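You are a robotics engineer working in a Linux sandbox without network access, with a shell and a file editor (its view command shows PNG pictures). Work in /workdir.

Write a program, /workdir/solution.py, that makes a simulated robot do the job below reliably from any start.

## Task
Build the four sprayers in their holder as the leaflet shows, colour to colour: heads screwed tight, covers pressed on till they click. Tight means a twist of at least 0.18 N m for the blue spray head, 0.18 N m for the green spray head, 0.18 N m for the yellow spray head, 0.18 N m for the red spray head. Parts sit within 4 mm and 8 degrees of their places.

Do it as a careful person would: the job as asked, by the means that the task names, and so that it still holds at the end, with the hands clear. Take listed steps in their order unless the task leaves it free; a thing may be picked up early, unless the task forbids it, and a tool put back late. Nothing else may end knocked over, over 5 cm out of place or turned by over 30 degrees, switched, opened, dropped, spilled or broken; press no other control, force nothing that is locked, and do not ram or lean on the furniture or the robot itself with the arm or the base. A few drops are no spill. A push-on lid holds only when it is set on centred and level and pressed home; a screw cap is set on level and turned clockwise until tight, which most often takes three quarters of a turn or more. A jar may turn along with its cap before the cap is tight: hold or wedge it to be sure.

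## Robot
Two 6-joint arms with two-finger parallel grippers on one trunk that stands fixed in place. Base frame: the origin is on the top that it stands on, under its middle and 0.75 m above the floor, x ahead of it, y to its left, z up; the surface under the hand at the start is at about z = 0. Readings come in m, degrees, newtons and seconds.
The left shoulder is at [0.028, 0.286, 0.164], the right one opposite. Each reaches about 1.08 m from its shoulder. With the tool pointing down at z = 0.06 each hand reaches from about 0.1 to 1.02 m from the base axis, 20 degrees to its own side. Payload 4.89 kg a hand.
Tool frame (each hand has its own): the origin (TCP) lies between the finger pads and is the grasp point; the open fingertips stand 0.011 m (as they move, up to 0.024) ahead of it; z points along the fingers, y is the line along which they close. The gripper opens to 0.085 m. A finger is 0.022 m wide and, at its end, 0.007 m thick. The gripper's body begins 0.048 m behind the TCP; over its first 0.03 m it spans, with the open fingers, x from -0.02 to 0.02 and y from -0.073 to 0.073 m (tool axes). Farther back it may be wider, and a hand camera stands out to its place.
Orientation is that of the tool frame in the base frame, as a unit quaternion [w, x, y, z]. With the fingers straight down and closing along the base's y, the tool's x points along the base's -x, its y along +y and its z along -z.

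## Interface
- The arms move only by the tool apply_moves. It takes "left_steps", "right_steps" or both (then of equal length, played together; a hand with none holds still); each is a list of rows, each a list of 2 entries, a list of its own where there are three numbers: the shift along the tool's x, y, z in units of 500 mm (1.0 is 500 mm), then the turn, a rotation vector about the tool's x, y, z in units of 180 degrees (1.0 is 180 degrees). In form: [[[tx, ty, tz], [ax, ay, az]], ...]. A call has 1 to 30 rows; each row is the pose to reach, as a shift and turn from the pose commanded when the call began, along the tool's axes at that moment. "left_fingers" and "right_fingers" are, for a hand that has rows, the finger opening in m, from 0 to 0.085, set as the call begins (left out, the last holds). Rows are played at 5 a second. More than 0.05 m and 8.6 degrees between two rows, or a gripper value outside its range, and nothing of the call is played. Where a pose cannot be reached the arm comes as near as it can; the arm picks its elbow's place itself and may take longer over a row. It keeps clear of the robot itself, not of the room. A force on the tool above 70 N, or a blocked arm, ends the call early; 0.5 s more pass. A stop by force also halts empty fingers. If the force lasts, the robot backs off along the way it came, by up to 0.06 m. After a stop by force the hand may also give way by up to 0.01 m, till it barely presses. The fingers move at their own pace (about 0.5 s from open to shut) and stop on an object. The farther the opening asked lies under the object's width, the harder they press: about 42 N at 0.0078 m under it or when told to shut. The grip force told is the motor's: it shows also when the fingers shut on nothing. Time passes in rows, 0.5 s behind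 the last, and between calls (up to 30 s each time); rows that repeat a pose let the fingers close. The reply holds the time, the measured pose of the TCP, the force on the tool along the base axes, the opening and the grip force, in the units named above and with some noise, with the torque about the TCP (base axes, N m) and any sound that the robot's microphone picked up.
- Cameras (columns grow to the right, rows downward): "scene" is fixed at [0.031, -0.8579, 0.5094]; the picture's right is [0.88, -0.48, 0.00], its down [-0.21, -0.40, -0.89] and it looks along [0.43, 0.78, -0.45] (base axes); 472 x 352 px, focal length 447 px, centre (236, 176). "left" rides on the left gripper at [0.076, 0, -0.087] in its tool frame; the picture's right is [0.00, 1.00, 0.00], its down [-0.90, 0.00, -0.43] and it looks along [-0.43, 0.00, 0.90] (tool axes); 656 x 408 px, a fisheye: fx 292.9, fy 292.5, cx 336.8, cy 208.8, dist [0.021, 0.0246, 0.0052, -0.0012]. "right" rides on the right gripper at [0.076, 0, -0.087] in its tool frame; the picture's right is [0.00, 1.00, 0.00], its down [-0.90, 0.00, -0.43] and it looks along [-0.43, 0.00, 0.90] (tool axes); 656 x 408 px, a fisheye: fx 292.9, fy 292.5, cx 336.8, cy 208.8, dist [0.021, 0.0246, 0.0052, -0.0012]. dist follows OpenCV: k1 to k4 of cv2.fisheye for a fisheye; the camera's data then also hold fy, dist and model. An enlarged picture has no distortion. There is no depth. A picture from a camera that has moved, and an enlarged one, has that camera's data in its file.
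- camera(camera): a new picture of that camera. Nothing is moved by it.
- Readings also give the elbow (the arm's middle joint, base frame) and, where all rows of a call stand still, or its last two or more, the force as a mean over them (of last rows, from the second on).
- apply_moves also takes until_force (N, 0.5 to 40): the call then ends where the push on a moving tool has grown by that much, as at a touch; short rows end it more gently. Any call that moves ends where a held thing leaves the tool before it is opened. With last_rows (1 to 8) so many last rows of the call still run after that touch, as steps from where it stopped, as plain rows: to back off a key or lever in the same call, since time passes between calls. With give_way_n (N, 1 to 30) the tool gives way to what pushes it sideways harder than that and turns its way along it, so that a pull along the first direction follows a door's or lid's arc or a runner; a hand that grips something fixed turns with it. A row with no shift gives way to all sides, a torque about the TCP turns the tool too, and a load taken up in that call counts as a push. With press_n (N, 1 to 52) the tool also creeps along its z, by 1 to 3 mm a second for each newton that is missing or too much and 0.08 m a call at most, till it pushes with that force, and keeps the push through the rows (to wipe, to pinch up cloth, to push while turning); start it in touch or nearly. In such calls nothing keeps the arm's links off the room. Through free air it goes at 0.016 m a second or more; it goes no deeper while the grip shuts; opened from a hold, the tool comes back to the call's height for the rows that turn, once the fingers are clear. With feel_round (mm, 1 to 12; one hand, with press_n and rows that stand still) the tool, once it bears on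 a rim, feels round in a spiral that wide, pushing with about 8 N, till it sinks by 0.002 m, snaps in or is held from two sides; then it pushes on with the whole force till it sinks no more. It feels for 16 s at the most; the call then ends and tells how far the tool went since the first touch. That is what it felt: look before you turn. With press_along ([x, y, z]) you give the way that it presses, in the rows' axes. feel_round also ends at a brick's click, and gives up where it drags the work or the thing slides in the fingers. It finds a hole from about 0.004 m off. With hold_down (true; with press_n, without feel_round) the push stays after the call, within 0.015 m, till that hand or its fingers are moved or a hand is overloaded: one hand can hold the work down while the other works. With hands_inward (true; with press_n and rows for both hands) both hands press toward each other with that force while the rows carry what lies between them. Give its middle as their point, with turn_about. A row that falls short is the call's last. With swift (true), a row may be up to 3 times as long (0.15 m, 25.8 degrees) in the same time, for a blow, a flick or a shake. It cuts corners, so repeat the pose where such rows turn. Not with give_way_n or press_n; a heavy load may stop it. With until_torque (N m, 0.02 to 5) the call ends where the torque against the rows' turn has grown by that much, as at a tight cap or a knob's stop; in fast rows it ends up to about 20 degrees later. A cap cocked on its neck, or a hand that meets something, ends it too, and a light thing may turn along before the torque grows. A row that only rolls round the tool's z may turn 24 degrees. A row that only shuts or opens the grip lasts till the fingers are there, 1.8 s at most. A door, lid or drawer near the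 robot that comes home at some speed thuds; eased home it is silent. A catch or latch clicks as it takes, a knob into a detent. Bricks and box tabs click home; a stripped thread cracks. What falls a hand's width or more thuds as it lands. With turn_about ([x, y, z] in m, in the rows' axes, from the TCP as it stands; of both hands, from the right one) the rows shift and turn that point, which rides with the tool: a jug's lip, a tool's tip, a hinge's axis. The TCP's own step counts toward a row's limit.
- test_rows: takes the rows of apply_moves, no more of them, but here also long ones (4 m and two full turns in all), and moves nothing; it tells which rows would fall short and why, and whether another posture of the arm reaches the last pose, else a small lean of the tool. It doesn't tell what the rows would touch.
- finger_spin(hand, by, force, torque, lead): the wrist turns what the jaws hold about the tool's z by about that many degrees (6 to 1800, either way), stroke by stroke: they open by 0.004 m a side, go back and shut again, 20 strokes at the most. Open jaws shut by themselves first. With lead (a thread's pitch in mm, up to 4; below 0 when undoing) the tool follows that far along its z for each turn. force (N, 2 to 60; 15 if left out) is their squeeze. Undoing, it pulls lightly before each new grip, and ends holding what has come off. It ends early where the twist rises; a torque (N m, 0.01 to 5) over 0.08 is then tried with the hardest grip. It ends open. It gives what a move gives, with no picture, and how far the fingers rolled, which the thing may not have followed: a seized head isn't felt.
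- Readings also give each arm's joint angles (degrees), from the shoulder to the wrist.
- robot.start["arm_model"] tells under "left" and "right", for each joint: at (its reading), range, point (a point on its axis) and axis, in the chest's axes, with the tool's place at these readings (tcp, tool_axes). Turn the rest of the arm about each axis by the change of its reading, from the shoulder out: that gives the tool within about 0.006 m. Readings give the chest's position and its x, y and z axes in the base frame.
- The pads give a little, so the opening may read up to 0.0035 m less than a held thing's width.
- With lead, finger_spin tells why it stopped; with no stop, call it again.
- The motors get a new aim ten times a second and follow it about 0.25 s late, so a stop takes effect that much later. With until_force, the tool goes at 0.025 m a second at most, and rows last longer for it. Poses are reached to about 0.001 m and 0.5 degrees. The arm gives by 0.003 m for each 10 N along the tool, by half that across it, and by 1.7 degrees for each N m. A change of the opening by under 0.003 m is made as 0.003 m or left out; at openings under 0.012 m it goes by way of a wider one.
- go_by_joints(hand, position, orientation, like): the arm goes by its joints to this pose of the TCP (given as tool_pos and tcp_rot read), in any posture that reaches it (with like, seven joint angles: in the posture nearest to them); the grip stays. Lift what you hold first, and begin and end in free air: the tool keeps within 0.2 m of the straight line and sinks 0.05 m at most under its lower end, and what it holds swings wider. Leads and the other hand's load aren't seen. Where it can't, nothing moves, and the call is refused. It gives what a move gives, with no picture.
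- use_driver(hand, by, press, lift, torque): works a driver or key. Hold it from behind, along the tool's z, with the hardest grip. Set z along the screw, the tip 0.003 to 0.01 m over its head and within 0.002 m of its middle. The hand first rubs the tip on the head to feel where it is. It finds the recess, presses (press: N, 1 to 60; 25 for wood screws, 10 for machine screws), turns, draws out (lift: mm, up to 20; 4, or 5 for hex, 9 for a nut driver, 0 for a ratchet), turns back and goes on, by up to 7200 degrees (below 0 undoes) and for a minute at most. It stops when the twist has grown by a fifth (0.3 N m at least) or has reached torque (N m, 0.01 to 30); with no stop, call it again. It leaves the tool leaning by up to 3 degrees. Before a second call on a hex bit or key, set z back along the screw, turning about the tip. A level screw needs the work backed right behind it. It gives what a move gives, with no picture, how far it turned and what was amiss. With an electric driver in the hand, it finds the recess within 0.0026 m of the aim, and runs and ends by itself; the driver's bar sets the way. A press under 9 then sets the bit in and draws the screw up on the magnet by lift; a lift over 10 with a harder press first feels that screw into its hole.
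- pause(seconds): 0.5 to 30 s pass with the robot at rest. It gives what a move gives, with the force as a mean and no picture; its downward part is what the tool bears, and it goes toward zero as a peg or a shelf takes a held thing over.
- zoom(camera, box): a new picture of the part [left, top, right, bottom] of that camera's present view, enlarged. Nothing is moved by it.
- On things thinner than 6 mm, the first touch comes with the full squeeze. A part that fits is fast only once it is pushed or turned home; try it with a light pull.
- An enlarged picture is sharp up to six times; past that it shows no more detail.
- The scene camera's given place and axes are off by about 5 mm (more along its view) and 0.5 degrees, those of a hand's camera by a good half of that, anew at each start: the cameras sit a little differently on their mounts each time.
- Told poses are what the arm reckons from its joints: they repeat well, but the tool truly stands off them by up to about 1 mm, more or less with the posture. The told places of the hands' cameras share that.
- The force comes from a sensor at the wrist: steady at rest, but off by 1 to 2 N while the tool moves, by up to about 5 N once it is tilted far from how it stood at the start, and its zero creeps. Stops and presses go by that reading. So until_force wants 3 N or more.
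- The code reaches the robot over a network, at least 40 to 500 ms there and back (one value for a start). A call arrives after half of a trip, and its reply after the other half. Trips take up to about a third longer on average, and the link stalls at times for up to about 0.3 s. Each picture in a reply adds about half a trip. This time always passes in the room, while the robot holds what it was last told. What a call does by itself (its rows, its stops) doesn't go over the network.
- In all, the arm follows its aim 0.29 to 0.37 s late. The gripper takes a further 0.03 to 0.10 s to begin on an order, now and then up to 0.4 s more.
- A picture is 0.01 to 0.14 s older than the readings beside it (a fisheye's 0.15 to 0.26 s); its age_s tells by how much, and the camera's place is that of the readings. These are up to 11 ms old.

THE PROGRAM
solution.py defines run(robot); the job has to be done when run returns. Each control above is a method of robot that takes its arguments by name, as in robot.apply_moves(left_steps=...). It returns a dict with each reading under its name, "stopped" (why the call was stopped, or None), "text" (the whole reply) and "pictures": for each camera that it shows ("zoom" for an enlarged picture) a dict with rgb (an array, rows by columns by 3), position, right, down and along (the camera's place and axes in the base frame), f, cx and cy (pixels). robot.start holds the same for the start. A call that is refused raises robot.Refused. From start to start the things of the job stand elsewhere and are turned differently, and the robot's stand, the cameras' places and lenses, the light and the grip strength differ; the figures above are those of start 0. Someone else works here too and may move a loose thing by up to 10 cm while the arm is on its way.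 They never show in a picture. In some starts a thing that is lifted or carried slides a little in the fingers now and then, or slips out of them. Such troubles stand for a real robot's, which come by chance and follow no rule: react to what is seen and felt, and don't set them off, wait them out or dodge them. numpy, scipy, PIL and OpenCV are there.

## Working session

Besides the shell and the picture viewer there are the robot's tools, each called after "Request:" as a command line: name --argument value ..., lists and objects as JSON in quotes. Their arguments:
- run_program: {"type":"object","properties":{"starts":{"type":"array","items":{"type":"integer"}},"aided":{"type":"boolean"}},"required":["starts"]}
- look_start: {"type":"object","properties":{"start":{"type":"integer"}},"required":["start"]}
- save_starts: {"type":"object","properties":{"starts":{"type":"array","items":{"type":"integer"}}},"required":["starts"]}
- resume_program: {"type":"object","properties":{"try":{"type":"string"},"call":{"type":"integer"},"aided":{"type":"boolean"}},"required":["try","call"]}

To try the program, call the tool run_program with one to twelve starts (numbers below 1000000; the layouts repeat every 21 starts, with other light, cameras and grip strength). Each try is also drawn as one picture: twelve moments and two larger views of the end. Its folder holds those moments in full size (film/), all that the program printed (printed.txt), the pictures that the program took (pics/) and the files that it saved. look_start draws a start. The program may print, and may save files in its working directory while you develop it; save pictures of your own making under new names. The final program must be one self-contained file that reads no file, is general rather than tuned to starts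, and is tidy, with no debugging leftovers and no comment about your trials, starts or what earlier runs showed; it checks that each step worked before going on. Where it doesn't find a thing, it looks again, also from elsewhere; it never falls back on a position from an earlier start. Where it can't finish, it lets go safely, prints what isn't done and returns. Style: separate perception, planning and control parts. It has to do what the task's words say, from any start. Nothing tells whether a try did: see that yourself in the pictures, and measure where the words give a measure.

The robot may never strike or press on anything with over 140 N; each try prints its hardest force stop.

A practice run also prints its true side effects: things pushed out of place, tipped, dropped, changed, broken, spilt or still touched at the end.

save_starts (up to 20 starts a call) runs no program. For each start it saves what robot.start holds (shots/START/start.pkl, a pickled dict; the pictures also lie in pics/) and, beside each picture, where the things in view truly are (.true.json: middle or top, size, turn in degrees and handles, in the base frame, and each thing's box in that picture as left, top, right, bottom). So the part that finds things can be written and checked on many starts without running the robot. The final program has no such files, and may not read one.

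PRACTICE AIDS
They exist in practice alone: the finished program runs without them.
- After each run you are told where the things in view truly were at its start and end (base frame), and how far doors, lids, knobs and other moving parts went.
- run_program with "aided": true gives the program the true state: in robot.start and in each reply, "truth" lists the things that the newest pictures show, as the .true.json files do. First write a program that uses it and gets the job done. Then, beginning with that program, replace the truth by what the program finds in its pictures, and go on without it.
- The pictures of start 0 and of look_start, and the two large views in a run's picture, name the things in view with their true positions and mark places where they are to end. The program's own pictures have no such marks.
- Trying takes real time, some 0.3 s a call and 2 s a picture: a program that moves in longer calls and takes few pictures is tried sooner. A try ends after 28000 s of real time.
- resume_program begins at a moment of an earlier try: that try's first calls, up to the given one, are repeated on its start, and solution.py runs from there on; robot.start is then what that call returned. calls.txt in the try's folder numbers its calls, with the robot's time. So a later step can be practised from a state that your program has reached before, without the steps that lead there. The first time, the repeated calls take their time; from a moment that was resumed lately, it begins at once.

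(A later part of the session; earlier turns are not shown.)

```bash
cd /workdir && cat src/a_geometry.py src/b_shapes.py src/c_models.py
```

```text
"""Builds four colour-coded sprayers in their holder.

The file has four parts: models (what the things and the robot look like),
perception (what the pictures show), planning (where the arms may go) and
control (what the arms do). Lengths are in metres, angles in degrees unless a
name says otherwise, and a pose is a 4 x 4 matrix in the robot's base frame.
"""
import itertools
from collections import namedtuple
from dataclasses import dataclass
from functools import lru_cache

import cv2
import numpy as np
from scipy.sparse.csgraph import dijkstra
from scipy.spatial import ConvexHull
from scipy.spatial.transform import Rotation

cv2.setNumThreads(1)

MM = 0.001
X, Y, Z = np.eye(3)


def unit(v):
    return v / np.maximum(np.linalg.norm(v, axis=-1, keepdims=True), 1e-12)


def shift(x=0.0, y=0.0, z=0.0):
    pose = np.eye(4)
    pose[:3, 3] = x, y, z
    return pose


def turn(axis, degrees):
    pose = np.eye(4)
    pose[:3, :3] = Rotation.from_rotvec(np.asarray(axis, float) * degrees, degrees=True).as_matrix()
    return pose


def inverse(pose):
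    back = np.eye(4)
    back[:3, :3] = pose[:3, :3].T
    back[:3, 3] = -pose[:3, :3].T @ pose[:3, 3]
    return back


def carry(pose, points):
    return np.asarray(points) @ pose[:3, :3].T + pose[:3, 3]


def rotation_vector(pose):
    return Rotation.from_matrix(pose[:3, :3]).as_rotvec(degrees=True)


def squared(pose):
    """A pose without the rounding errors that have gathered in its axes."""
    return shift(*pose[:3, 3]) @ turn(rotation_vector(pose), 1)


def angle_between(a, b):
    return float(np.degrees(np.arccos(np.clip(unit(a) @ unit(b), -1, 1))))


def heading(pose):
    return float(np.degrees(np.arctan2(pose[1, 0], pose[0, 0])))


def wrapped(degrees, period=360):
    return (degrees + period / 2) % period - period / 2


def nudged(pose, step):
    """The pose after a shift (step[:3]) and a turn in radians (step[3:]) in its own axes."""
    return pose @ shift(*step[:3]) @ turn(step[3:], np.degrees(1))


def adjoint(pose):
    """Turns a small step (see nudged) of a frame at this pose into the same step of the outer frame."""
    rotation = pose[:3, :3]
    return np.block([[rotation, np.cross(pose[:3, 3], rotation.T).T], [np.zeros((3, 3)), rotation]])


def pointing_down(x, y, z, yaw=0.0):
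    """A tool pose with the fingers straight down and the camera looking toward the given heading."""
    return shift(x, y, z) @ turn(Z, yaw) @ np.diag([-1.0, 1, -1, 1])


def between(a, b, share):
    """The pose a share of the way along the straight move from a to b."""
    step = inverse(a) @ b
    return a @ shift(*step[:3, 3] * share) @ turn(rotation_vector(step), share)


def separation(a, b):
    """Distance and angle between two poses."""
    step = inverse(a) @ b
    return float(np.linalg.norm(step[:3, 3])), float(np.linalg.norm(rotation_vector(step)))


def straight(a, b, step, swing=8.0):
    """Poses along the straight move from a to b, at most step and swing apart, without a."""
    distance, angle = separation(a, b)
    count = int(max(distance / step, angle / swing)) + 1
    return [between(a, b, (k + 1) / count) for k in range(count)]


# ======================================================================
# Models
# ======================================================================

COLOURS = ("blue", "green", "yellow", "red")
OWN, WHITE, BLACK, GREY, CLEAR, PRINT = "own colour", "white", "black", "grey", "clear", "print"


def slab(x, y, z, bevel=0.0):
    """Corner points of a box with the given extents in mm and bevelled edges."""
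    low, high = np.array([x, y, z], float).T
    signs = np.array(list(itertools.product((-1, 1), repeat=3)))
    inner = (low + high) / 2 + signs * ((high - low) / 2 - bevel)
    return np.concatenate([inner + signs * axis * bevel for axis in (X, Y, Z)]) * MM


def spindle(*profile, at=(0, 0), sides=32):
    """Points of a round body from (radius, height) pairs in mm."""
    a = np.linspace(0, 2 * np.pi, sides, endpoint=False)
    return np.concatenate([np.c_[at[0] + r * np.cos(a), at[1] + r * np.sin(a), np.full(sides, z)]
                           for r, z in profile]) * MM


def rounded(length, width, radius, z):
    """Points of an upright prism with rounded corners, in mm."""
    a = np.radians([90 * k + step for k in range(4) for step in np.linspace(0, 90, 6)])
    centres = np.repeat([[1, 1], [-1, 1], [-1, -1], [1, -1]], 6, axis=0) * [length / 2 - radius, width / 2 - radius]
    outline = centres + radius * np.c_[np.cos(a), np.sin(a)]
    return np.concatenate([np.c_[outline, np.full(len(a), height)] for height in z]) * MM


class Hull:
    """The planes and edges of the convex hull of some points.

    An edge has its two ends and the normals of its two faces, each as long as that face is wide.
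    """

    def __init__(self, points):
        hull = ConvexHull(points)
        self.corners = points[hull.vertices]
        self.planes = np.unique(hull.equations.round(6), axis=0)
        edges = [(*np.delete(hull.simplices[face], k), face, other)
                 for face, others in enumerate(hull.neighbors) for k, other in enumerate(others)
                 if face < other and hull.equations[face, :3] @ hull.equations[other, :3] < 0.99999]
        start, end, face, other = np.array(edges).T
        offsets, normals = self.corners - points[start, None], []
        for normal in hull.equations[face, :3], hull.equations[other, :3]:
            on_face = np.abs(np.einsum("ecj,ej->ec", offsets, normal)) < 1e-6
            across = np.einsum("ecj,ej->ec", offsets, np.cross(normal, unit(points[end] - points[start])))
            normals.append(normal * (np.abs(across) * on_face).max(1, keepdims=True))
        self.edges = points[start], points[end], *normals

    def span(self, origin, rays):
        """Where rays enter and leave the hull, and the plane through which they enter."""
        rate = rays @ self.planes[:, :3].T
        rate[np.abs(rate) < 1e-12] = 1e-12
        reach = -(self.planes[:, :3] @ origin + self.planes[:, 3]) / rate
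        entries = np.where(rate < 0, reach, -np.inf)
        return entries.max(1), np.where(rate > 0, reach, np.inf).min(1), entries.argmax(1)


class Solid:
    """A convex body of one tone. It may have a convex hole, or be a sleeve without top and bottom."""

    def __init__(self, points, tone, hole=None, sleeve=False, corner=0.0):
        self.hull, self.tone, self.sleeve = Hull(points), tone, sleeve
        self.hole = None if hole is None else Hull(hole)
        low, high = points.min(0), points.max(0)
        self.centre, self.half = (low + high) / 2, (high - low) / 2
        self.corner = min(corner * MM, *self.half[:2])

    def edges(self):
        start, end, one, other = self.hull.edges
        if self.sleeve:
            one, other = (np.where(np.abs(unit(n)[:, 2:]) > 0.9, 0, n) for n in (one, other))
        if self.hole is None:
            return start, end, one, other
        a, b, *normals = self.hole.edges
        rim = (np.abs(a[:, 2] - b[:, 2]) < 1e-6) & (np.abs(a[:, 2] - self.centre[2]) > self.half[2] - 1e-5)
        normals = [np.where(np.abs(unit(n)[:, 2:]) > 0.9, n, -n) for n in normals]
        return tuple(np.concatenate([outer, inner[rim]]) for outer, inner in zip((start, end, one, other), (a, b, *normals)))

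    def depth(self, origin, rays):
        enter, leave, plane = self.hull.span(origin, rays)
        if self.hole is not None:
            hole_in, hole_out, _ = self.hole.span(origin, rays)
            enter = np.where((hole_in < enter + 1e-5) & (enter < hole_out), hole_out + 1e-5, enter)
        hit = (enter < leave) & (enter > 0)
        if self.sleeve:
            hit &= np.abs(self.hull.planes[plane, 2]) < 0.9
        return np.where(hit, enter, np.inf)


class Shape:
    """A thing made of solids, with sample points along all its edges."""

    def __init__(self, *solids, spacing=1.5 * MM):
        self.solids = solids
        self.opaque = [solid for solid in solids if solid.tone != CLEAR]
        self.corners = np.concatenate([solid.hull.corners for solid in solids])
        self.centre = (self.corners.min(0) + self.corners.max(0)) / 2
        self.radius = np.linalg.norm(self.corners - self.centre, axis=1).max()
        self.tones = np.array([solid.tone for solid in self.opaque] + [""])
        self.glossy = np.array([solid.tone == OWN and not solid.sleeve for solid in self.opaque])
        samples = []
        for index, solid in enumerate(self.opaque):
            start, end, one, other = solid.edges()
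            length = np.linalg.norm(end - start, axis=1)
            count = np.maximum(1, np.round(length / spacing)).astype(int)
            edge = np.repeat(np.arange(len(count)), count)
            share = np.concatenate([(np.arange(n) + 0.5) / n for n in count])[:, None]
            samples.append((start[edge] + share * (end - start)[edge], unit(end - start)[edge], one[edge],
                            other[edge], (length / count)[edge], np.full(len(edge), index)))
        self.points, self.tangents, self.one, self.other, self.lengths, self.owners = map(np.concatenate, zip(*samples))

    def blocks(self, origin, points):
        """Which of some points lie behind the shape or within it."""
        distance = np.linalg.norm(points - origin, axis=1)
        rays = (points - origin) / distance[:, None]
        hidden = np.linalg.norm(np.cross(self.centre - origin, rays), axis=1) < self.radius
        if hidden.any():
            hidden[hidden] = np.min([solid.depth(origin, rays[hidden]) for solid in self.solids], axis=0) < distance[hidden] + MM
        return hidden

    def cast(self, origin, rays):
        """Depth of the first hit along each ray and the index of the solid that is hit (-1 for none)."""
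        depths = np.array([solid.depth(origin, rays) for solid in self.opaque])
        depth = depths.min(0)
        return depth, np.where(np.isfinite(depth), depths.argmin(0), -1)


def upright_round(tone, *profile, hole=None, at=(0, 0)):
    return Solid(spindle(*profile, at=at), tone, hole=hole and spindle(*hole), corner=99)


# A place at which the fingers can close on a part: the middle between the two contacts (mm, in the
# part's axes), the closing axis, the width there (mm), how far past that middle the fingertips may
# go (mm, best first), and a cost that ranks it among the part's other pinches.
Pinch = namedtuple("Pinch", "point axis width depths cost")


@dataclass(eq=False)
class Kind:
    """A kind of thing. A part's origin is the middle of its foot, and z is up when it is fitted."""
    name: str
    shape: Shape
    tones: tuple = (OWN,)     # the tones by which it is seen
    period: float = 360       # it looks the same after this turn about z
    rests: tuple = (-Z,)      # directions that can point down when it lies about
    pinches: tuple = ()
    seat: float = 0.0         # height of its origin above the table once it is fitted
    bears: float = 0.0        # how far above its seat it comes to rest before it is turned or pressed
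    entry: float = 0.0        # how far above its seat it catches if it is off centre
    play: float = 0.0         # it goes on from at least one point of a grid this fine
    rise: float = 0.06        # how far above its seat it is clear of everything that it enters
    slant: float = 60         # how far the tool may lean when it is fitted


POCKET_PITCH = 109.6 * MM
HOLDER = Kind("holder", Shape(
    Solid(slab((-213, 213), (-39, 39), (0, 38.7)), GREY),
    Solid(slab((-233, 233), (-12, 12), (0, 9)), GREY),
    *(Solid(slab((-30, 30), (-37, -27.7), (38.7, 39)) + (k - 1.5) * POCKET_PITCH * X, colour)
      for k, colour in enumerate(COLOURS))), tones=COLOURS)
RACK = Kind("tube rack", Shape(
    Solid(slab((-129, 129), (-24, 24), (0, 8)), GREY),
    *(upright_round(GREY, (8.5, 8), (8.5, 58), at=(68.3 * (k - 1.5), 0)) for k in range(4)), spacing=3 * MM),
    tones=(GREY,), period=180)
STAND = Kind("head stand", Shape(
    Solid(slab((-129, 129), (-39.3, 39.3), (0, 8)), GREY),
    *(Solid(rounded(27, 47, 13, (8, 24)) + 68.3 * (k - 1.5) * MM * X, CLEAR, corner=13) for k in range(4)), spacing=3 * MM),
    tones=(GREY,), period=180)

# The leaflet leans back from the middle of its foot. Its dark print and its blank paper are given as
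# lines on the sheet: from and to across it, and the height, in mm.
LEAFLET_LEAN = turn(Y, 30)
LEAFLET = Kind("leaflet", Shape(Solid(carry(LEAFLET_LEAN, slab((0, 3), (-208, 208), (0, 302))), WHITE), spacing=0.05))
LEAFLET_INK = ((-195, 195, 283), (-195, 195, 291), (-190, -115, 204), (12, 88, 70), (12, 88, 62), (112, 192, 62))
LEAFLET_PAPER = ((-190, 190, 232), (-190, 190, 150), (-190, -115, 178), (12, 190, 110), (112, 192, 82), (12, 190, 30))

BOTTLE = Kind("bottle", Shape(
    Solid(rounded(56.2, 44.2, 13, (47, 96)), OWN, sleeve=True, corner=13),
    Solid(rounded(56, 44, 13, (0, 110)), CLEAR, corner=13),
    Solid(rounded(44, 38, 15, (110, 118)), CLEAR, corner=15),
    upright_round(CLEAR, (13.7, 118), (13.7, 146))),
    period=180, rests=(-Z, -Y, -X), seat=0.006, entry=0.033, play=2.5 * MM,
    pinches=(Pinch((0, 0, 92), Y, 44, (9, 2), 0), Pinch((0, 0, 92), X, 56, (9, 2), 0.6),
             Pinch((0, 0, 132), Y, 27, (9,), 3), Pinch((0, 0, 132), X, 27, (9,), 3),
             Pinch((0, 0, 132), unit(X + Y), 27, (9,), 3), Pinch((0, 0, 132), unit(X - Y), 27, (9,), 3)))
RING = Kind("neck ring", Shape(upright_round(OWN, (20.7, 0), (20.7, 11), hole=((14.65, 0), (14.65, 11)))),
            period=0, seat=0.122, entry=0.03, play=1.2 * MM,
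            pinches=(Pinch((0, 0, 5.5), Y, 41.4, (2.5, 0, -2), 0),))
TUBE = Kind("dip tube", Shape(
    upright_round(WHITE, (2.4, 0), (2.4, 126)),
    upright_round(WHITE, (2.4, 126), (8, 136.5)),
    upright_round(BLACK, (12.7, 136.5), (12.7, 139)),
    upright_round(WHITE, (6, 139), (6, 151))),
    tones=(BLACK,), period=0, rests=(-Z, unit(-X - 0.075 * Z)), seat=0.016, entry=0.136, play=7 * MM, rise=0.16,
    pinches=(Pinch((0, 0, 146), Y, 12, (3.5, 0), 0),))
HEAD = Kind("spray head", Shape(
    upright_round(OWN, (17.5, 0), (17.5, 18.8), (17.1, 22.2)),
    upright_round(OWN, (12.25, 22.2), (12.25, 33.6)),
    Solid(np.r_[slab((-22.7, 31.1), (-10.75, 10.75), (33.6, 33.7)), slab((-27.6, 35.9), (-12, 12), (46.4, 46.5))], OWN),
    Solid(slab((26.3, 34.4), (-6, 6), (20, 33.6)), WHITE),
    Solid(np.r_[slab((26.3, 34.4), (-6, 6), (20, 20.1)), slab((39, 43), (-6.75, 6.75), (4, 4.1))], WHITE),
    Solid(slab((-15.5, 23.65), (-7.85, 7.85), (46.5, 57.3), 0.8), WHITE),
    Solid(slab((36, 50.4), (-7.85, 7.85), (35, 50.2), 0.8), WHITE)),
    rests=(-Z, unit(Y + 0.18 * Z), unit(-Y + 0.18 * Z), Z, unit(-X - 0.22 * Z), unit(X - 0.24 * Z)),
    seat=0.134, bears=5.5 * MM, entry=0.0195, play=1.2 * MM, slant=5,
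    pinches=(Pinch((0, 0, 40), Y, 24, (7, 4), 0), Pinch((11.4, 0, 44), X, 78, (8, 5, 2), 4)))
COVER = Kind("pump cover", Shape(Solid(slab((-30.4, 30.4), (-13.1, 13.1), (0, 15.5), 1.2), OWN)),
             period=180, rests=(-Z, -Y), seat=0.181, bears=1.3 * MM, entry=0.01, play=2 * MM, rise=0.05, slant=20,
             pinches=(Pinch((0, 0, 8), Y, 26.2, (5, 2), 0), Pinch((0, 0, 8), X, 60.8, (5, 2), 2)))
STEPS = (BOTTLE, RING, TUBE, HEAD, COVER)


@dataclass(eq=False)
class Thing:
    kind: Kind
    colour: str = ""
    pose: np.ndarray = None   # None while its place is not known
    fitted: bool = False
    last_pose: np.ndarray = None

    def forget(self):
        self.last_pose, self.pose, self.fitted = self.pose, None, False

    def __str__(self):
        return f"{self.colour} {self.kind.name}".strip()

    @property
    def tones(self):
        return tuple(self.colour if tone == OWN else tone for tone in self.kind.tones)

    @property
    def corners(self):
        return carry(self.pose, self.kind.shape.corners)

    @property
    def centre(self):
        return carry(self.last_pose if self.pose is None else self.pose, self.kind.shape.centre)


def resting(shape, down, yaw=0.0, level=0.0):
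    """The pose of a shape that lies with the given direction down, its centre above the origin."""
    axis = np.cross(down, -Z)
    pose = turn(Z, yaw) @ turn(unit(axis) if axis.any() else X, angle_between(down, -Z))
    centre = carry(pose, shape.centre)
    return shift(-centre[0], -centre[1], level - carry(pose, shape.corners)[:, 2].min()) @ pose


def balls(start, end, count, radius):
    """A row of spheres (x, y, z, radius) from start to end."""
    centres = np.linspace(start, end, count, axis=-2)
    return np.concatenate([centres, np.full((*centres.shape[:-1], 1), radius)], -1)


def finger_joint(opening):
    """Where the joint behind a finger pad stands in the tool's y and z, in mm."""
    swing = opening / MM / 2 - 5.7
    return np.array([0, 13.2 + swing, np.sqrt(57.5 ** 2 - swing ** 2) - 77.5])


def fingertip(opening):
    """How far the fingertips stand ahead of the TCP."""
    return (finger_joint(opening)[2] + 44.5) * MM


@lru_cache(maxsize=None)
def hand_spheres(opening):
    """The gripper and its camera as spheres in the tool frame."""
    half, tip, joint = opening / MM / 2, fingertip(opening) / MM, finger_joint(opening)
    knuckle = joint + [0, 18, -6.5]
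    root = np.array([0, 55.2, -63.5]) + np.array([0, 6.9, -23.8]) * opening / 0.085
    finger = np.concatenate(
        [balls((x, half + 3.75, tip - 3.75), (x, half + 3.75, tip - 33.75), 5, 3.75) for x in (-7.25, 0, 7.25)]
        + [balls((0, half + 7.5, tip - 12.5), (0, half + 7.5, tip - 36), 4, 7.5), balls(knuckle, root, 4, 10)]
        + [balls(joint + x * X, knuckle + x * X, 2, 7.5) for x in (-7, 7)]
        + [balls(joint + x * X, (x, 13.2, -77.5), 5, 6.5) for x in (-12, 12)])
    body = np.concatenate([
        balls((0, -10, -69.5), (0, 10, -69.5), 2, 20), balls((0, -28, -92), (0, 28, -92), 2, 28),
        balls((0, 0, -112), (0, 0, -150), 2, 40), balls((-40, 0, -104), (79, 0, -103), 4, 27)])
    return np.concatenate([finger, finger * [1, -1, 1, 1], body]) * MM


def carry_spheres(poses, spheres):
    """Spheres carried by one pose or by an array of poses."""
    centres = spheres[:, :3] @ np.swapaxes(poses[..., :3, :3], -1, -2) + poses[..., None, :3, 3]
    return np.concatenate([centres, np.broadcast_to(spheres[:, 3:], (*centres.shape[:-1], 1))], -1)


class Linkage:
    """One six-joint arm, elbow up. The left one is the mirror image of the right one."""

    UPPER, FORE, OFFSET, WRIST, TOOL = 0.425, 0.392, 0.134, 0.1, 0.242
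    LOW, HIGH = np.array([-130, -60, 12, -60, 18, -172]), np.array([160, 105, 156, 265, 162, 172])

    def __init__(self, side, start):
        self.side = side
        self.mirror = np.array([1, 1 if side == "right" else -1, 1])
        self.shoulder = np.add(start["chest position"], start["arm_model"][side]["point"][0]) * self.mirror

    @property
    def column(self):
        """The part of the arm that never moves, as a sphere."""
        return np.r_[self.shoulder * self.mirror, 0.085]

    def strain(self, joints):
        """A cost that grows where the arm is folded, stretched or near the end of a joint's travel."""
        margin = np.minimum(joints - self.LOW, self.HIGH - joints)
        return (np.maximum(1 - margin / [15, 20, 30, 20, 25, 15], 0) ** 2).sum(-1) * 2

    def _frames(self, joints):
        pan, lift, bend, pitch, yaw, roll = np.moveaxis(np.radians(joints), -1, 0)[..., None]
        out, across = np.cos(pan) * X + np.sin(pan) * Y, np.cos(pan) * Y - np.sin(pan) * X
        elbow = self.shoulder + self.UPPER * (np.sin(lift) * out + np.cos(lift) * Z)
        cuff = elbow + self.FORE * (np.sin(lift + bend) * out + np.cos(lift + bend) * Z)
        link = np.cos(lift + bend - pitch) * out - np.sin(lift + bend - pitch) * Z
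        z = np.cos(yaw) * across + np.sin(yaw) * np.cross(across, link)
        x = -np.cos(roll) * link - np.sin(roll) * np.cross(z, link)
        return across, elbow, cuff, link, cuff + self.OFFSET * across + self.WRIST * link, x, z

    def pose(self, joints):
        """The tool's pose at the given joint angles (any leading dimensions)."""
        *_, wrist, x, z = self._frames(joints)
        x, z, point = x * self.mirror, z * self.mirror, (wrist + self.TOOL * z) * self.mirror
        top = np.stack([x, np.cross(z, x), z, point], -1)
        return np.concatenate([top, np.broadcast_to([0, 0, 0, 1], (*top.shape[:-2], 1, 4))], -2)

    def solve(self, poses):
        """Joint angles for tool poses; NaN where a pose is out of reach."""
        x, z, point = (np.asarray(poses)[..., :3, k] * self.mirror for k in (0, 2, 3))
        wrist = point - self.TOOL * z - self.shoulder
        with np.errstate(invalid="ignore"):
            radius = np.hypot(wrist[..., 0], wrist[..., 1])
            pan = np.arctan2(wrist[..., 1], wrist[..., 0]) - np.arcsin(self.OFFSET / radius)
            pan = (pan + 0.9 * np.pi) % (2 * np.pi) - 0.9 * np.pi
            out = np.cos(pan)[..., None] * X + np.sin(pan)[..., None] * Y
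            across = np.cross(Z, out)
            link = unit(np.cross(z, across))
            cuff = wrist - self.OFFSET * across - self.WRIST * link
            reach, height = (cuff * out).sum(-1), cuff[..., 2]
            bend = np.arccos((reach ** 2 + height ** 2 - self.UPPER ** 2 - self.FORE ** 2) / (2 * self.UPPER * self.FORE))
            lift = np.arctan2(reach, height) - np.arctan2(self.FORE * np.sin(bend), self.UPPER + self.FORE * np.cos(bend))
            pitch = lift + bend + np.arctan2(link[..., 2], (link * out).sum(-1))
            roll = np.arctan2(-(x * np.cross(z, link)).sum(-1), -(x * link).sum(-1))
            joints = np.degrees(np.stack([pan, lift, bend, pitch, np.arccos((z * across).sum(-1)), roll], -1))
            valid = np.all((joints > self.LOW) & (joints < self.HIGH), -1) & (radius > 0.19)
        return np.where(valid[..., None], joints, np.nan)

    def spheres(self, joints):
        """The shoulder and upper arm, the forearm, and the wrist, each as spheres."""
        across, elbow, cuff, link, wrist, _, z = self._frames(joints)
        shoulder = self.shoulder + 0 * elbow
        upper = [balls(shoulder - 0.1 * Z, shoulder, 3, 0.066), balls(shoulder + 0.05 * across, shoulder + 0.15 * across, 3, 0.066),
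                 balls(shoulder + 0.138 * across, elbow + 0.138 * across, 10, 0.058)]
        fore = [balls(elbow + 0.15 * across, elbow, 4, 0.066), balls(elbow + 0.007 * across, cuff + 0.007 * across, 10, 0.048)]
        hand = [balls(cuff - 0.01 * across, cuff + self.OFFSET * across, 4, 0.048),
                balls(cuff + self.OFFSET * across - 0.02 * link, wrist, 4, 0.048), balls(wrist - 0.02 * z, wrist + 0.08 * z, 3, 0.046)]
        return [np.concatenate(part, -2) * [*self.mirror, 1] for part in (upper, fore, hand)]

    def all_spheres(self, joints, opening):
        return np.concatenate([*self.spheres(joints), carry_spheres(self.pose(joints), hand_spheres(opening))], -2)
```

```bash
cd /workdir && cat src/f_world.py exp/debug.py; cat pl.py
```

```text
def paint(canvas, view, shape, pose, tone, corner=(0, 0), scale=1.0):
    """Draws where a shape shows a tone (or any); the canvas begins at a corner of the view and has its own scale."""
    eye = carry(inverse(pose), view.pose[:3, 3])

    def polygon(points):
        return cv2.convexHull((((view.project(carry(pose, points)) - corner + 0.5) * scale - 0.5) * 16).astype(np.float32))

    def fill(outline, value):
        if outline is not None:
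            cv2.fillConvexPoly(canvas, np.clip(outline, -1e5, 1e5).astype(np.int32), value, shift=4)

    for solid in sorted(shape.opaque, key=lambda solid: -np.linalg.norm(solid.centre - eye)):
        corners = solid.hull.corners
        fill(polygon(corners), int(tone in (None, solid.tone) or (solid.tone == OWN and tone in COLOURS)))
        if solid.sleeve and abs(eye[2] - solid.centre[2]) > solid.half[2]:
            fill(polygon(corners[(corners[:, 2] > solid.centre[2]) == (eye[2] > solid.centre[2])]), 0)
        if solid.hole is not None:
            upper = solid.hole.corners[:, 2] > solid.centre[2]
            fill(cv2.intersectConvexConvex(polygon(solid.hole.corners[upper]), polygon(solid.hole.corners[~upper]))[1], 0)
    return canvas


def disc(radius):
    return cv2.getStructuringElement(cv2.MORPH_ELLIPSE, (2 * int(radius) + 1,) * 2)


def marked_point(kind):
    """The middle of the solids by which a kind is seen."""
    corners = np.concatenate([solid.hull.corners for solid in kind.shape.solids if solid.tone in kind.tones])
    return (corners.min(0) + corners.max(0)) / 2


def guesses(thing, view, pixel, count=3):
    """The rest poses in which a thing best explains the patch at a pixel, each with its score."""
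    kind, tone, mark = thing.kind, thing.tones[0], marked_point(thing.kind)
    point = view.on_level(pixel, 0.03)
    size = max(np.linalg.norm(solid.hull.corners - mark, axis=1).max() for solid in kind.shape.solids if solid.tone in kind.tones)
    radius = np.linalg.norm(view.project(point + size * unit(np.cross(X, point - view.pose[:3, 3]))) - pixel)
    scale, half, slack = min(1.0, 26 / radius), 50, 22
    corner = pixel - (half + slack) / scale
    warp = np.c_[np.eye(2) * scale, (0.5 - corner) * scale - 0.5]
    seen = membership(tone, view.strength(tone)) * view.open
    seen = cv2.warpAffine(cv2.GaussianBlur(seen, (0, 0), 0.4 / scale), warp, (2 * (half + slack),) * 2)
    reach = int(min(slack, 0.8 * radius * scale))
    seen = seen[slack - reach:len(seen) - slack + reach, slack - reach:len(seen) - slack + reach]
    scored = []
    for rank, down in enumerate(kind.rests):
        period = (kind.period or 1) if abs(down[2]) > 0.99 else 180 if kind in (BOTTLE, COVER) else 360
        for yaw in np.arange(0, period, 12):
            pose = resting(kind.shape, down, yaw, 0.008 if kind is TUBE and rank == 0 else 0.0)
            height = carry(pose, mark)[2]
            placed = shift(*view.on_level(pixel, height) - carry(pose, mark)) @ pose
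            inside = paint(np.zeros((2 * half,) * 2, np.uint8), view, kind.shape, placed, tone, corner + slack / scale, scale)
            if inside.sum() < 6:
                continue
            rim = cv2.dilate(inside, disc(3)) - inside
            scores = cv2.matchTemplate(seen, (inside / inside.sum() - rim / rim.sum()).astype(np.float32), cv2.TM_CCORR)
            _, score, _, place = cv2.minMaxLoc(scores)
            moved = view.on_level(pixel + (np.array(place) - reach) / scale, height) - carry(pose, mark)
            scored.append((score - 0.02 * bool(rank), shift(*moved) @ pose))
    best = []
    for score, pose in sorted(scored, key=lambda entry: -entry[0]):
        if len(best) < count and score > 0.3 and all(misfit(kind, pose, other)[1] > 30 for _, other in best):
            best.append((score, pose))
    return best


def nearest_twin(kind, pose, reference):
    """The pose, out of those in which a kind looks the same, that is nearest to a reference."""
    if kind in (RING, COVER) and pose[:3, 2] @ reference[:3, 2] < 0:
        pose = pose @ shift(z=2 * kind.shape.centre[2]) @ turn(X, 180)
    offset = heading(inverse(pose) @ reference)
    return pose @ turn(Z, offset - (wrapped(offset, kind.period) if kind.period else 0))


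def misfit(kind, pose, reference):
    """Distance and angle between two poses of a kind."""
    mark = shift(*marked_point(kind))
    return separation(nearest_twin(kind, pose, reference) @ mark, reference @ mark)


def share(result):
    return result.agreed.sum() / max(result.expected.sum(), 1)


def support(result):
    """How well the pictures bear a fit out: about one for each view that agrees fully."""
    shares = result.agreed / (result.expected + 12)
    return float(np.maximum(2 * shares - 1, -0.35)[result.expected > 25].sum())


def shown_area(thing, pose, view, others):
    """How many pixels of a view show a thing's tone when it is at a pose."""
    eye, mark = view.pose[:3, 3], carry(pose, marked_point(thing.kind))
    if not view.faces(mark):
        return 0
    canvas = np.zeros(view.open[::2, ::2].shape, np.uint8)
    pixels = 2 * np.argwhere(paint(canvas, view, thing.kind.shape, pose, thing.tones[0], scale=0.5) & view.open[::2, ::2])
    if not len(pixels):
        return 0
    points = eye + view.rays(pixels[::len(pixels) // 30 + 1, ::-1]) * (np.linalg.norm(mark - eye) - 0.01)
    hidden = np.zeros(len(points), bool)
    for other in in_line(thing, pose, view, others):
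        hidden |= other.kind.shape.blocks(carry(inverse(other.pose), eye), carry(inverse(other.pose), points))
    return 4 * len(pixels) * (1 - hidden.mean()) ** 2


def best_views(thing, pose, views, others, count=5):
    """The views that show most of a thing at a pose."""
    areas = np.array([shown_area(thing, pose, view, others) for view in views])
    return [views[k] for k in np.argsort(-areas)[:count] if areas[k] > 40]


def level_under(point, things):
    """The height of the plate that a point is over, or of the table."""
    for thing in things:
        if thing.kind in (RACK, STAND):
            plate = thing.kind.shape.solids[0]
            if np.all(np.abs(carry(inverse(thing.pose), point) - plate.centre)[:2] < plate.half[:2]):
                return 2 * plate.half[2]
    return 0.0


def nozzle_first(pose, views):
    """A head's colour looks nearly the same from both ends; this is the pose that has the white nozzle right."""
    plate, nozzle = HEAD.shape.solids[2], HEAD.shape.solids[-1]
    poses = pose, pose @ shift(2 * plate.centre[0]) @ turn(Z, 180)
    whiteness = np.zeros(2)
    for view in views:
        pixels = view.project(np.array([carry(p, nozzle.centre + 0.5 * (nozzle.hull.corners - nozzle.centre)) for p in poses]))
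        if view.shows(pixels).all():
            whiteness += np.sort(view.sample(WHITE, pixels))[:, -12:].mean(1)
    return poses[whiteness.argmax()]


def settle(thing, pose, views, others, reaches=(7, 3.5, 1.5)):
    """Fits a thing that lies about: flat on the table or on a plate, unless leaning fits clearly better."""
    kind = thing.kind
    pivot = shift(*carry(pose, marked_point(kind)))
    pose = fit(thing, pose, views, others, pivot, leeway((10, 10, 2), (0.01, 0.01, 15)), reaches[:-1]).pose
    if kind is HEAD:
        pose = nozzle_first(pose, views)
    level = level_under(pose[:3, 3], others) if kind.pinches else 0.0
    lowered = shift(z=level - carry(pose, kind.shape.corners)[:, 2].min()) @ pose
    flat = fit(thing, lowered, views, others, pivot, leeway((10, 10, 0.01), (0.01, 0.01, 15)), reaches[-2:])
    if 0.25 < share(flat) < 0.92 and kind.pinches and len(views) > 1:
        leaning = fit(thing, pose, views, others, pivot, leeway((10, 10, 6), (10, 10, 15)), (6, *reaches[-2:]))
        if share(leaning) > share(flat) + 0.08 and carry(leaning.pose, kind.shape.corners)[:, 2].min() > -3 * MM:
            return leaning
    return flat


def closeness(thing, pose, view):
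    """How exactly a thing's outline at a pose lies on the borders in a view, from 0 to 1."""
    outlines = outlines_of(thing, pose, [view], (), 1.5 * MM)
    return np.concatenate([[0], *(o.found * tukey(o.errors(pose), 0.7 * MM + 1 / o.scale) for o in outlines)]).mean()


def fit_in_hand(part, tool, view):
    """The pose of a held part: where it was taken if the picture bears that out, else where it has slid to."""
    pivot = tool @ shift(z=0.018)
    kept = fit(part, part.pose, [view], (), pivot, leeway((1.5, 0.7, 0.3), (0.01, 0.3, 0.5)), (4, 2, 1.2, 0.8))
    if part.kind is TUBE or kept.expected.sum() < 20:
        return kept.pose
    slid = fit(part, part.pose, [view], (), pivot, leeway((2, 0.7, 4), (0.01, 5, 0.5)), (9, 6, 3, 1.5, 0.8))
    best = slid if closeness(part, slid.pose, view) > closeness(part, kept.pose, view) + 0.05 else kept
    return best.pose if share(best) > 0.35 else None


class World:
    """What is known of the things on the table."""

    def __init__(self, fixtures=()):
        self.fixtures = fixtures
        self.holder, self.rack, self.stand, self.leaflet = map(Thing, (HOLDER, RACK, STAND, LEAFLET))
        self.parts = [Thing(kind, "" if kind is TUBE else colour) for kind in STEPS for colour in COLOURS]
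        self.wall = 0.53   # no part of an arm may go farther to the left

    @property
    def known(self):
        return [thing for thing in (self.holder, self.rack, self.stand, self.leaflet, *self.parts) if thing.pose is not None]

    @property
    def loose(self):
        return [part for part in self.parts if part.pose is not None and not part.fitted]

    @property
    def missing(self):
        return [thing for thing in (self.stand, self.rack, *self.parts) if thing.pose is None]

    def fitted(self, kind, colour):
        """The part of a kind that is on the sprayer of a colour, or None."""
        return next((part for part in self.parts if part.kind is kind and part.colour == colour and part.fitted), None)

    def seat(self, kind, colour):
        """The pose in which a part of a kind ends on the sprayer of a colour."""
        if kind is COVER:
            return self.fitted(HEAD, colour).pose @ shift(4.05 * MM, 0, COVER.seat - HEAD.seat)
        return self.holder.pose @ shift((COLOURS.index(colour) - 1.5) * POCKET_PITCH, 0, kind.seat)

    def find_on_seat(self, part, views):
        """Looks whether a part that went missing over its seat is in it or is caught on it."""
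        kind = part.kind
        for colour in COLOURS if kind is TUBE else [part.colour]:
            if self.fitted(kind, colour) or (kind is COVER and not self.fitted(HEAD, colour)):
                continue
            seat = self.seat(kind, colour)
            if np.linalg.norm((seat - part.last_pose)[:2, 3]) > 0.03:
                continue
            finds = []
            for height in kind.bears, kind.entry:
                pose = shift(*seat[:3, 3] + height * Z) @ turn(Z, heading(part.last_pose))
                pivot, showing = shift(*carry(pose, marked_point(kind))), best_views(part, pose, views, self.known)
                finds.append(fit(part, pose, showing, self.known, pivot, leeway((3, 3, 2), (3, 3, 5)), (6, 3, 1.5)))
            best = max(finds, key=support)
            if support(best) > 0.5 and share(best) > 0.6:
                home = not kind.bears and misfit(kind, best.pose, seat)[0] < 4 * MM
                part.pose, part.fitted, part.colour = nearest_twin(kind, seat, best.pose) if home else best.pose, home, colour

    def unexplained(self, view, tone):
        """Patches of a tone over the table that no known thing accounts for."""
        covered = np.zeros(view.open.shape, np.uint8)
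        for thing in self.known:
            drawn = None if thing.kind is LEAFLET or tone == GREY or (thing.kind, tone) == (HOLDER, BLACK) else tone
            if drawn in (None, *thing.tones) and view.faces(thing.centre):
                covered |= paint(np.zeros_like(covered), view, thing.kind.shape, thing.pose, drawn)
        mask = cv2.morphologyEx(view.mask(tone).astype(np.uint8), cv2.MORPH_CLOSE, disc(1)) > cv2.dilate(covered, disc(3))
        found = []
        for pixel, area in patches(mask, core=view.strength(tone) > np.interp(0.85, (0, 1), TONE_RAMPS[tone])):
            point = view.on_level(pixel, 0.14 if tone == BLACK else 0.02)
            sight = point - view.pose[:3, 3]
            size = area * (sight @ view.pose[:3, 2]) ** 3 / np.linalg.norm(sight) / view.focal.prod()
            least, most = {GREY: (4000, 40000), BLACK: (120, 900)}.get(tone, (120, 5000))
            if -0.12 < point[0] < 0.76 and -0.72 < point[1] < self.wall + 0.03 and least < size / MM ** 2 < most:
                found.append((pixel, point, size))
        return found

    def detect(self, views, wanted):
        """Looks for the wanted things among the unexplained patches and notes where they are."""
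        for tone in (GREY, *COLOURS, BLACK) * 2:
            tried, finds = [], []
            while missing := {thing.kind: thing for thing in wanted if thing.pose is None and thing.tones[0] == tone}:
                seeds = [(size / np.linalg.norm(point - view.pose[:3, 3]) ** 2, view, pixel) for view in views
                         for pixel, point, size in self.unexplained(view, tone)
                         if not any(view is old and np.linalg.norm(pixel - place) < 8 for old, place in tried)]
                sure = False
                for _, view, pixel in sorted(seeds, key=lambda seed: -seed[0])[:40 - len(tried)]:
                    tried.append((view, pixel))
                    find = self._explain(missing.values(), view, pixel, views)
                    finds += [find] if find else []
                    if sure := bool(find) and support(find[1]) > 1.2 and share(find[1]) > 0.8:
                        break
                finds = [(kind, result) for kind, result in finds if kind in missing and self._vacant(kind, result.pose)]
                if not finds:
                    break
                kind, result = finds[-1] if sure else max(finds, key=lambda find: support(find[1]))
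                missing[kind].pose = result.pose

    def _explain(self, things, seed_view, pixel, views):
        """The kind and fit that best explain a patch, or None."""
        ranked = sorted(((score, thing, pose) for thing in things for score, pose in guesses(thing, seed_view, pixel)),
                        key=lambda entry: -entry[0])
        finds = []
        for score, thing, pose in ranked[:5]:
            if score > ranked[0][0] - 0.2:
                result = settle(thing, pose, best_views(thing, pose, views, self.known), self.known)
                if support(result) > 0.6 and share(result) > 0.6 and (result.agreed > 15).sum() >= 2:
                    finds.append((thing.kind, result))
                    if share(result) > 0.93:
                        break
        return max(finds, key=lambda find: share(find[1]), default=None)

    def _vacant(self, kind, pose):
        mark = carry(pose, marked_point(kind))
        return all(np.linalg.norm(carry(thing.pose, marked_point(thing.kind)) - mark) > 0.018
                   for thing in self.parts if thing.pose is not None)

    def refit(self, thing, views, spread=None, reaches=(5, 2.5, 1.2)):
        """Fits a known thing anew. True: it is there; False: it is not; None: the views do not tell."""
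        if spread is None:
            leaning = 3 * (min(angle_between(thing.pose[:3, :3] @ down, -Z) for down in thing.kind.rests[:3]) > 0.5)
            spread = leeway((4, 4, 0.01), (0.01 + leaning, 0.01 + leaning, 5))
        pivot = shift(*carry(thing.pose, marked_point(thing.kind)))
        result = fit(thing, thing.pose, views, self.known, pivot, spread, reaches)
        if result.expected.sum() < 40:
            return None
        if share(result) < 0.5:
            return False
        thing.pose = result.pose
        return True

    def review(self, views, near, radius):
        """Checks the loose parts near a point, and forgets where those are that have gone."""
        for part in sorted(self.loose, key=lambda part: np.linalg.norm(part.centre - near)):
            if np.linalg.norm((part.centre - near)[:2]) < radius:
                showing = best_views(part, part.pose, views, self.known, 3)
                if showing and self.refit(part, showing) is False:
                    part.forget()

    def find_leaflet(self, views):
        """Finds the leaflet behind the holder by its print."""
        def on_sheet(lines):
            points = np.concatenate([np.linspace((0, -a, z), (0, -b, z), (b - a) // 16) for a, b, z in lines])
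            return carry(LEAFLET_LEAN, points * MM)

        ink, paper = on_sheet(LEAFLET_INK), on_sheet(LEAFLET_PAPER)
        best = shift(*self.holder.pose[:3, 3] + 0.18 * X)
        for step, count in ((0.008, 15), (0.002, 3)):
            steps = np.arange(-count, count + 1) * step
            poses = np.array([best @ shift(x, y) @ turn(Z, yaw) for yaw in np.arange(-5, 6) * step * 250
                              for x in steps[np.abs(steps) < 0.06] for y in steps])
            totals, counts = np.zeros((2, 2, len(poses)))
            for view in views:
                if view.shows(view.project(carry(best, paper))).mean() > 0.4:
                    for k, points in enumerate((ink, paper)):
                        pixels = view.project(points @ np.swapaxes(poses[:, :3, :3], 1, 2) + poses[:, None, :3, 3])
                        shown = view.shows(pixels)
                        totals[k] += (view.sample(PRINT, pixels) * shown).sum(1)
                        counts[k] += shown.sum(1)
            contrast = np.subtract(*totals / (counts + 10))
            best = poses[contrast.argmax()]
        self.leaflet.pose = best if contrast.max() > 0.2 else None

    def find_wall(self, views):
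        """Finds the left edge of the table, along which the wall runs."""
        across = self.holder.pose[1, 3] + np.arange(0.42, 0.9, 0.003)
        grid = np.stack(np.meshgrid(np.linspace(0.15, 0.6, 24), across, 0), -1)[:, :, 0]
        grey, counts = np.zeros((2, len(across)))
        for view in views:
            pixels = view.project(grid)
            shown = view.shows(pixels)
            grey += (membership(GREY, view.sample(GREY, pixels)) * shown).sum(1)
            counts += shown.sum(1)
        beyond = (grey > 0.5 * counts) | (counts < 10)
        self.wall = max(self.wall, across[np.argmax(beyond) if beyond.any() else -1] + 0.012)
# ---- development hooks (not part of the program)
import pickle as _pk, time as _tm, traceback as _tb
_LOG=open('log.txt','w');_S={'n':0,'cell':None,'truth':{},'views':[]}
def _log(*a): print(*a,file=_LOG,flush=True)
def _f(v,k=1000,d=1): return '['+' '.join('%.*f'%(d,x*k) for x in np.ravel(v))+']'
_call=Link.call
class _Cut(BaseException): pass
def _c(self,control,**kw):
    if _S['n']>globals().get('MAXCALLS',1100) or _tm.process_time()>globals().get('MAXCPU',600): raise _Cut()
    r=_call(self,control,**kw);_S['n']+=1;_S['fresh']=r.get('truth',[])
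    if control!='zoom':
        s='left' if 'left_steps' in kw else 'right' if 'right_steps' in kw else _S.get('side','left');_S['side']=s;R=self.readings
        q=Rotation.from_quat(np.roll(R[s+'_tcp_rot'],-1)).as_matrix()
        _log('  #%d t%.0f'%(_S['n'],R['time_s']),s[0],len(kw.get(s+'_steps',[])),' '.join('%s=%.3g'%(k.split('_')[-1],v) for k,v in kw.items() if 'steps' not in k),_f(R[s+'_tool_pos']),'yaw %.1f'%np.degrees(np.arctan2(-q[0,1],q[1,1])),'F',_f(R[s+'_force'],1),'Tz %.2f'%R[s+'_ft_torque'][2],'w %.1f %.0f'%(R[s+'_gripper_width']*1000,R[s+'_grasp_force']),'q %.0f'%R[s+'_joint angles'][6],(r['stopped'] or '').split(';')[0].replace('stopped in ','').replace('the force on the tool changed by as much as was asked','touch')[:120],r.get('heard',''),' '.join('NOTE '+l[:200] for l in r['text'].split('\n') if not l.startswith(('left','right','chest','time_s','stopped','heard','truth','head pan'))))
    else: _log('  #%d zoom'%_S['n'],kw['camera'])
    return r
Link.call=_c
_mv=Arm.move
def _m(self,poses,fingers=None):
    _mv(self,poses,fingers);d,a=separation(self.pose,poses[-1])
    if d>0.0018 or a>1: _log('     off by',_f(self.pose[:3,3]-poses[-1][:3,3]),'%.1f deg'%a)
Arm.move=_m
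def _true(thing,pose):
    c=carry(pose,thing.kind.shape.centre)
    x=[t for t in _S.get('fresh',[]) if t['name'].split()[-1]==thing.kind.name.split()[-1] and (thing.kind is TUBE or t['name'].startswith(thing.colour))]
    if not x: return ''
    t=min(x,key=lambda t:np.linalg.norm(c-t['centre']))
    return 'ERR %s yaw %.1f tilt %.1f/%d'%(_f(c-t['centre']),wrapped(heading(pose)-t['yaw'],thing.kind.period) if thing.kind.period else 0,angle_between(pose[:3,2],Z),t['tilt'])
_fit=fit;_S['quiet']=0
def fit(thing,pose,views,others,pivot,spread,reaches):
    r=_fit(thing,pose,views,others,pivot,spread,reaches)
    if not _S['quiet']:
        m=shift(*marked_point(thing.kind));d=inverse(pivot)@r.pose@inverse(pose)@pivot
        _log('     fit',thing,'%d/%d'%(r.agreed.sum(),r.expected.sum()),'moved',_f(d[:3,3]),_f(rotation_vector(d),1),_true(thing,r.pose))
        _S['fits'].append((_S['n'],thing.kind.name,thing.colour,pose,r.pose,pivot,spread,reaches,[(o.kind.name,o.colour,o.pose) for o in others if o is not thing and o.pose is not None]))
    return r
_S['fits']=[]
_det=World.detect
def _d(self,views,wanted):
    _S['quiet']+=1;wanted=list(wanted);_det(self,views,wanted);_S['quiet']-=1
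    _log('   detect',len(views),'views:',', '.join('%s %s'%(t,'MISSING' if t.pose is None else _f(t.centre,d=0)+' t%.0f'%angle_between(t.pose[:3,2],Z)) for t in wanted))
World.detect=_d
_look=Cell.look
def _l(self,arm,points,field=40):
    v=_look(self,arm,points,field)
    _S['views'].append((_S['n'],arm.side,v.told,v.focal,v.middle,np.concatenate([a.spheres for a in self.arms]).astype(np.float32),cv2.imencode('.png',v.rgb[:,:,::-1])[1] if _KEEP else None,arm.pose))
    return v
_KEEP=False
Cell.look=_l
def _state(b):
    w=b.world;return dict(n=_S['n'],scene=w.fixtures[-1].pose[:3,3],wall=w.wall,things=[(t.pose,t.colour,t.fitted,t.last_pose) for t in (w.holder,w.rack,w.stand,w.leaflet,*w.parts)],lens=[(a.lens.correction,a.lens.table) for a in b.cell.arms])
_S['states']=[]
def _dump(): _pk.dump({k:_S[k] for k in('states','fits','views')},open('debug.pkl','wb'))
_adv=Builder.advance
def _a(self,kind):
    _S['states'].append(_state(self));_log('== advance',kind.name,self.pending(kind),'after call',_S['n'],'cpu %.0f'%_tm.process_time())
    try: return _adv(self,kind)
    except Trouble as t: _log('!! TROUBLE',t);raise
Builder.advance=_a
_pick=Builder.pick
def _p(self,T):
    _log('-- pick',T.part,_f(T.part.centre,d=0),T.linkage.side,'cost %.1f slant %.0f w %.0f open %.0f release %.0f'%(T.cost,slant_of(T.part.pose@T.grip.tool),T.grip.width*1000,T.opening*1000,T.release*1000),'to',_f(T.goal[:3,3]))
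    return _pick(self,T)
Builder.pick=_p
_screw=Builder.screw
def _sc(self,arm,start,opening):
    p=_screw(self,arm,start,opening);_log('-- screwed',arm.load,'heading %.1f'%heading(p),'Tz %.2f'%arm.reading('ft_torque')[2]);return p
Builder.screw=_sc
_low=Builder.lower
def _lo(self,arm,seat,rings):
    n=_S['n'];part=arm.load;ok=_low(self,arm,seat,rings)
    _log('-- lowered',part,ok,'calls',_S['n']-n,'at',_f(part.pose[:3,3]-seat[:3,3]),'seat',_f(seat[:3,3]-self.world.seat(part.kind,min(COLOURS,key=lambda c:np.linalg.norm((self.world.seat(RING,c)-seat)[:2,3])))[:3,3]));return ok
Builder.lower=_lo
_fih=fit_in_hand
def fit_in_hand(part,tool,view):
    p0=part.pose;p=_fih(part,tool,view);pv=tool@shift(z=0.018)
    if p is not None: d=inverse(pv)@p@inverse(p0)@pv;_log('     inhand',part,_f(d[:3,3]),_f(rotation_vector(d),1),'close %.2f'%closeness(part,p,view))
    return p
_gu=Builder.give_up
def _g(self,colours,reason): _log('!! GIVE UP',colours,reason);_gu(self,colours,reason)
Builder.give_up=_g
_run=run
def run(robot):
    if 'STATE' in globals():
        st=_pk.loads(STATE);_S['n']=st['n']
        robot.start['pictures']['scene']={'position':st['scene']}
        def sv(self):
            w=self.world;w.wall=st['wall'];self.unseen=[]
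            for t,x in zip((w.holder,w.rack,w.stand,w.leaflet,*w.parts),st['things']): t.pose,t.colour,t.fitted,t.last_pose=x
            for a,x in zip(self.arms,st['lens']): a.lens.correction,a.lens.table=x
        Cell.survey=sv
    try: _run(robot)
    except _Cut: _log('!! CUT');print('CUT')
    except Exception: _log(_tb.format_exc());print(_tb.format_exc()[-700:])
    finally: _dump();print('calls',_S['n'],'cpu %.0f'%_tm.process_time())
from dev import *
from tools import start
from multiprocessing import Pool
def one(i):
    w,_=world_of(i);st=start(i);L=[Linkage(s,st) for s in('right','left')];out=[f'== {i}']
    w.fixtures=[Box(shift(*l.column[:2],0.02),np.array([0.078,0.078,0.02]),0.078) for l in L]
    for kind in STEPS:
        row=[]
        for c in COLOURS[::-1]:
            p=w.part(kind,c) or w.part(kind,'');seat=w.seat(kind,c)
            for n in range(4):
                t=time.process_time();T=plan_transfer(w,L,p,twins(kind,seat@turn(Z,-90) if kind is HEAD else seat),True);tag=''
                if T is None: T=plan_detour(w,L,p,twins(kind,seat));tag='DOWN'
                if T is None: T=plan_clearing(w,L,p);tag='CLEAR'
                if T is None: row.append(f'NONE({p.centre.round(2)})');break
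                row.append(f'{tag}{T.linkage.side[0]} {T.cost:.1f} s{slant_of(T.part.pose@T.grip.tool):.0f} +{(T.opening-T.grip.width)*1000:.0f} ({time.process_time()-t:.1f}s)')
                T.part.pose=T.goal
                if not tag: break
            p.pose=seat;p.fitted=True;p.colour=c
        out.append('  '+kind.name[-5:]+' '+' | '.join(row))
    return '\n'.join(out)
if __name__=='__main__':
    with Pool(2) as p:
        for r in p.imap(one,[int(a) for a in sys.argv[1:]] or SETS): print(r,flush=True)
```

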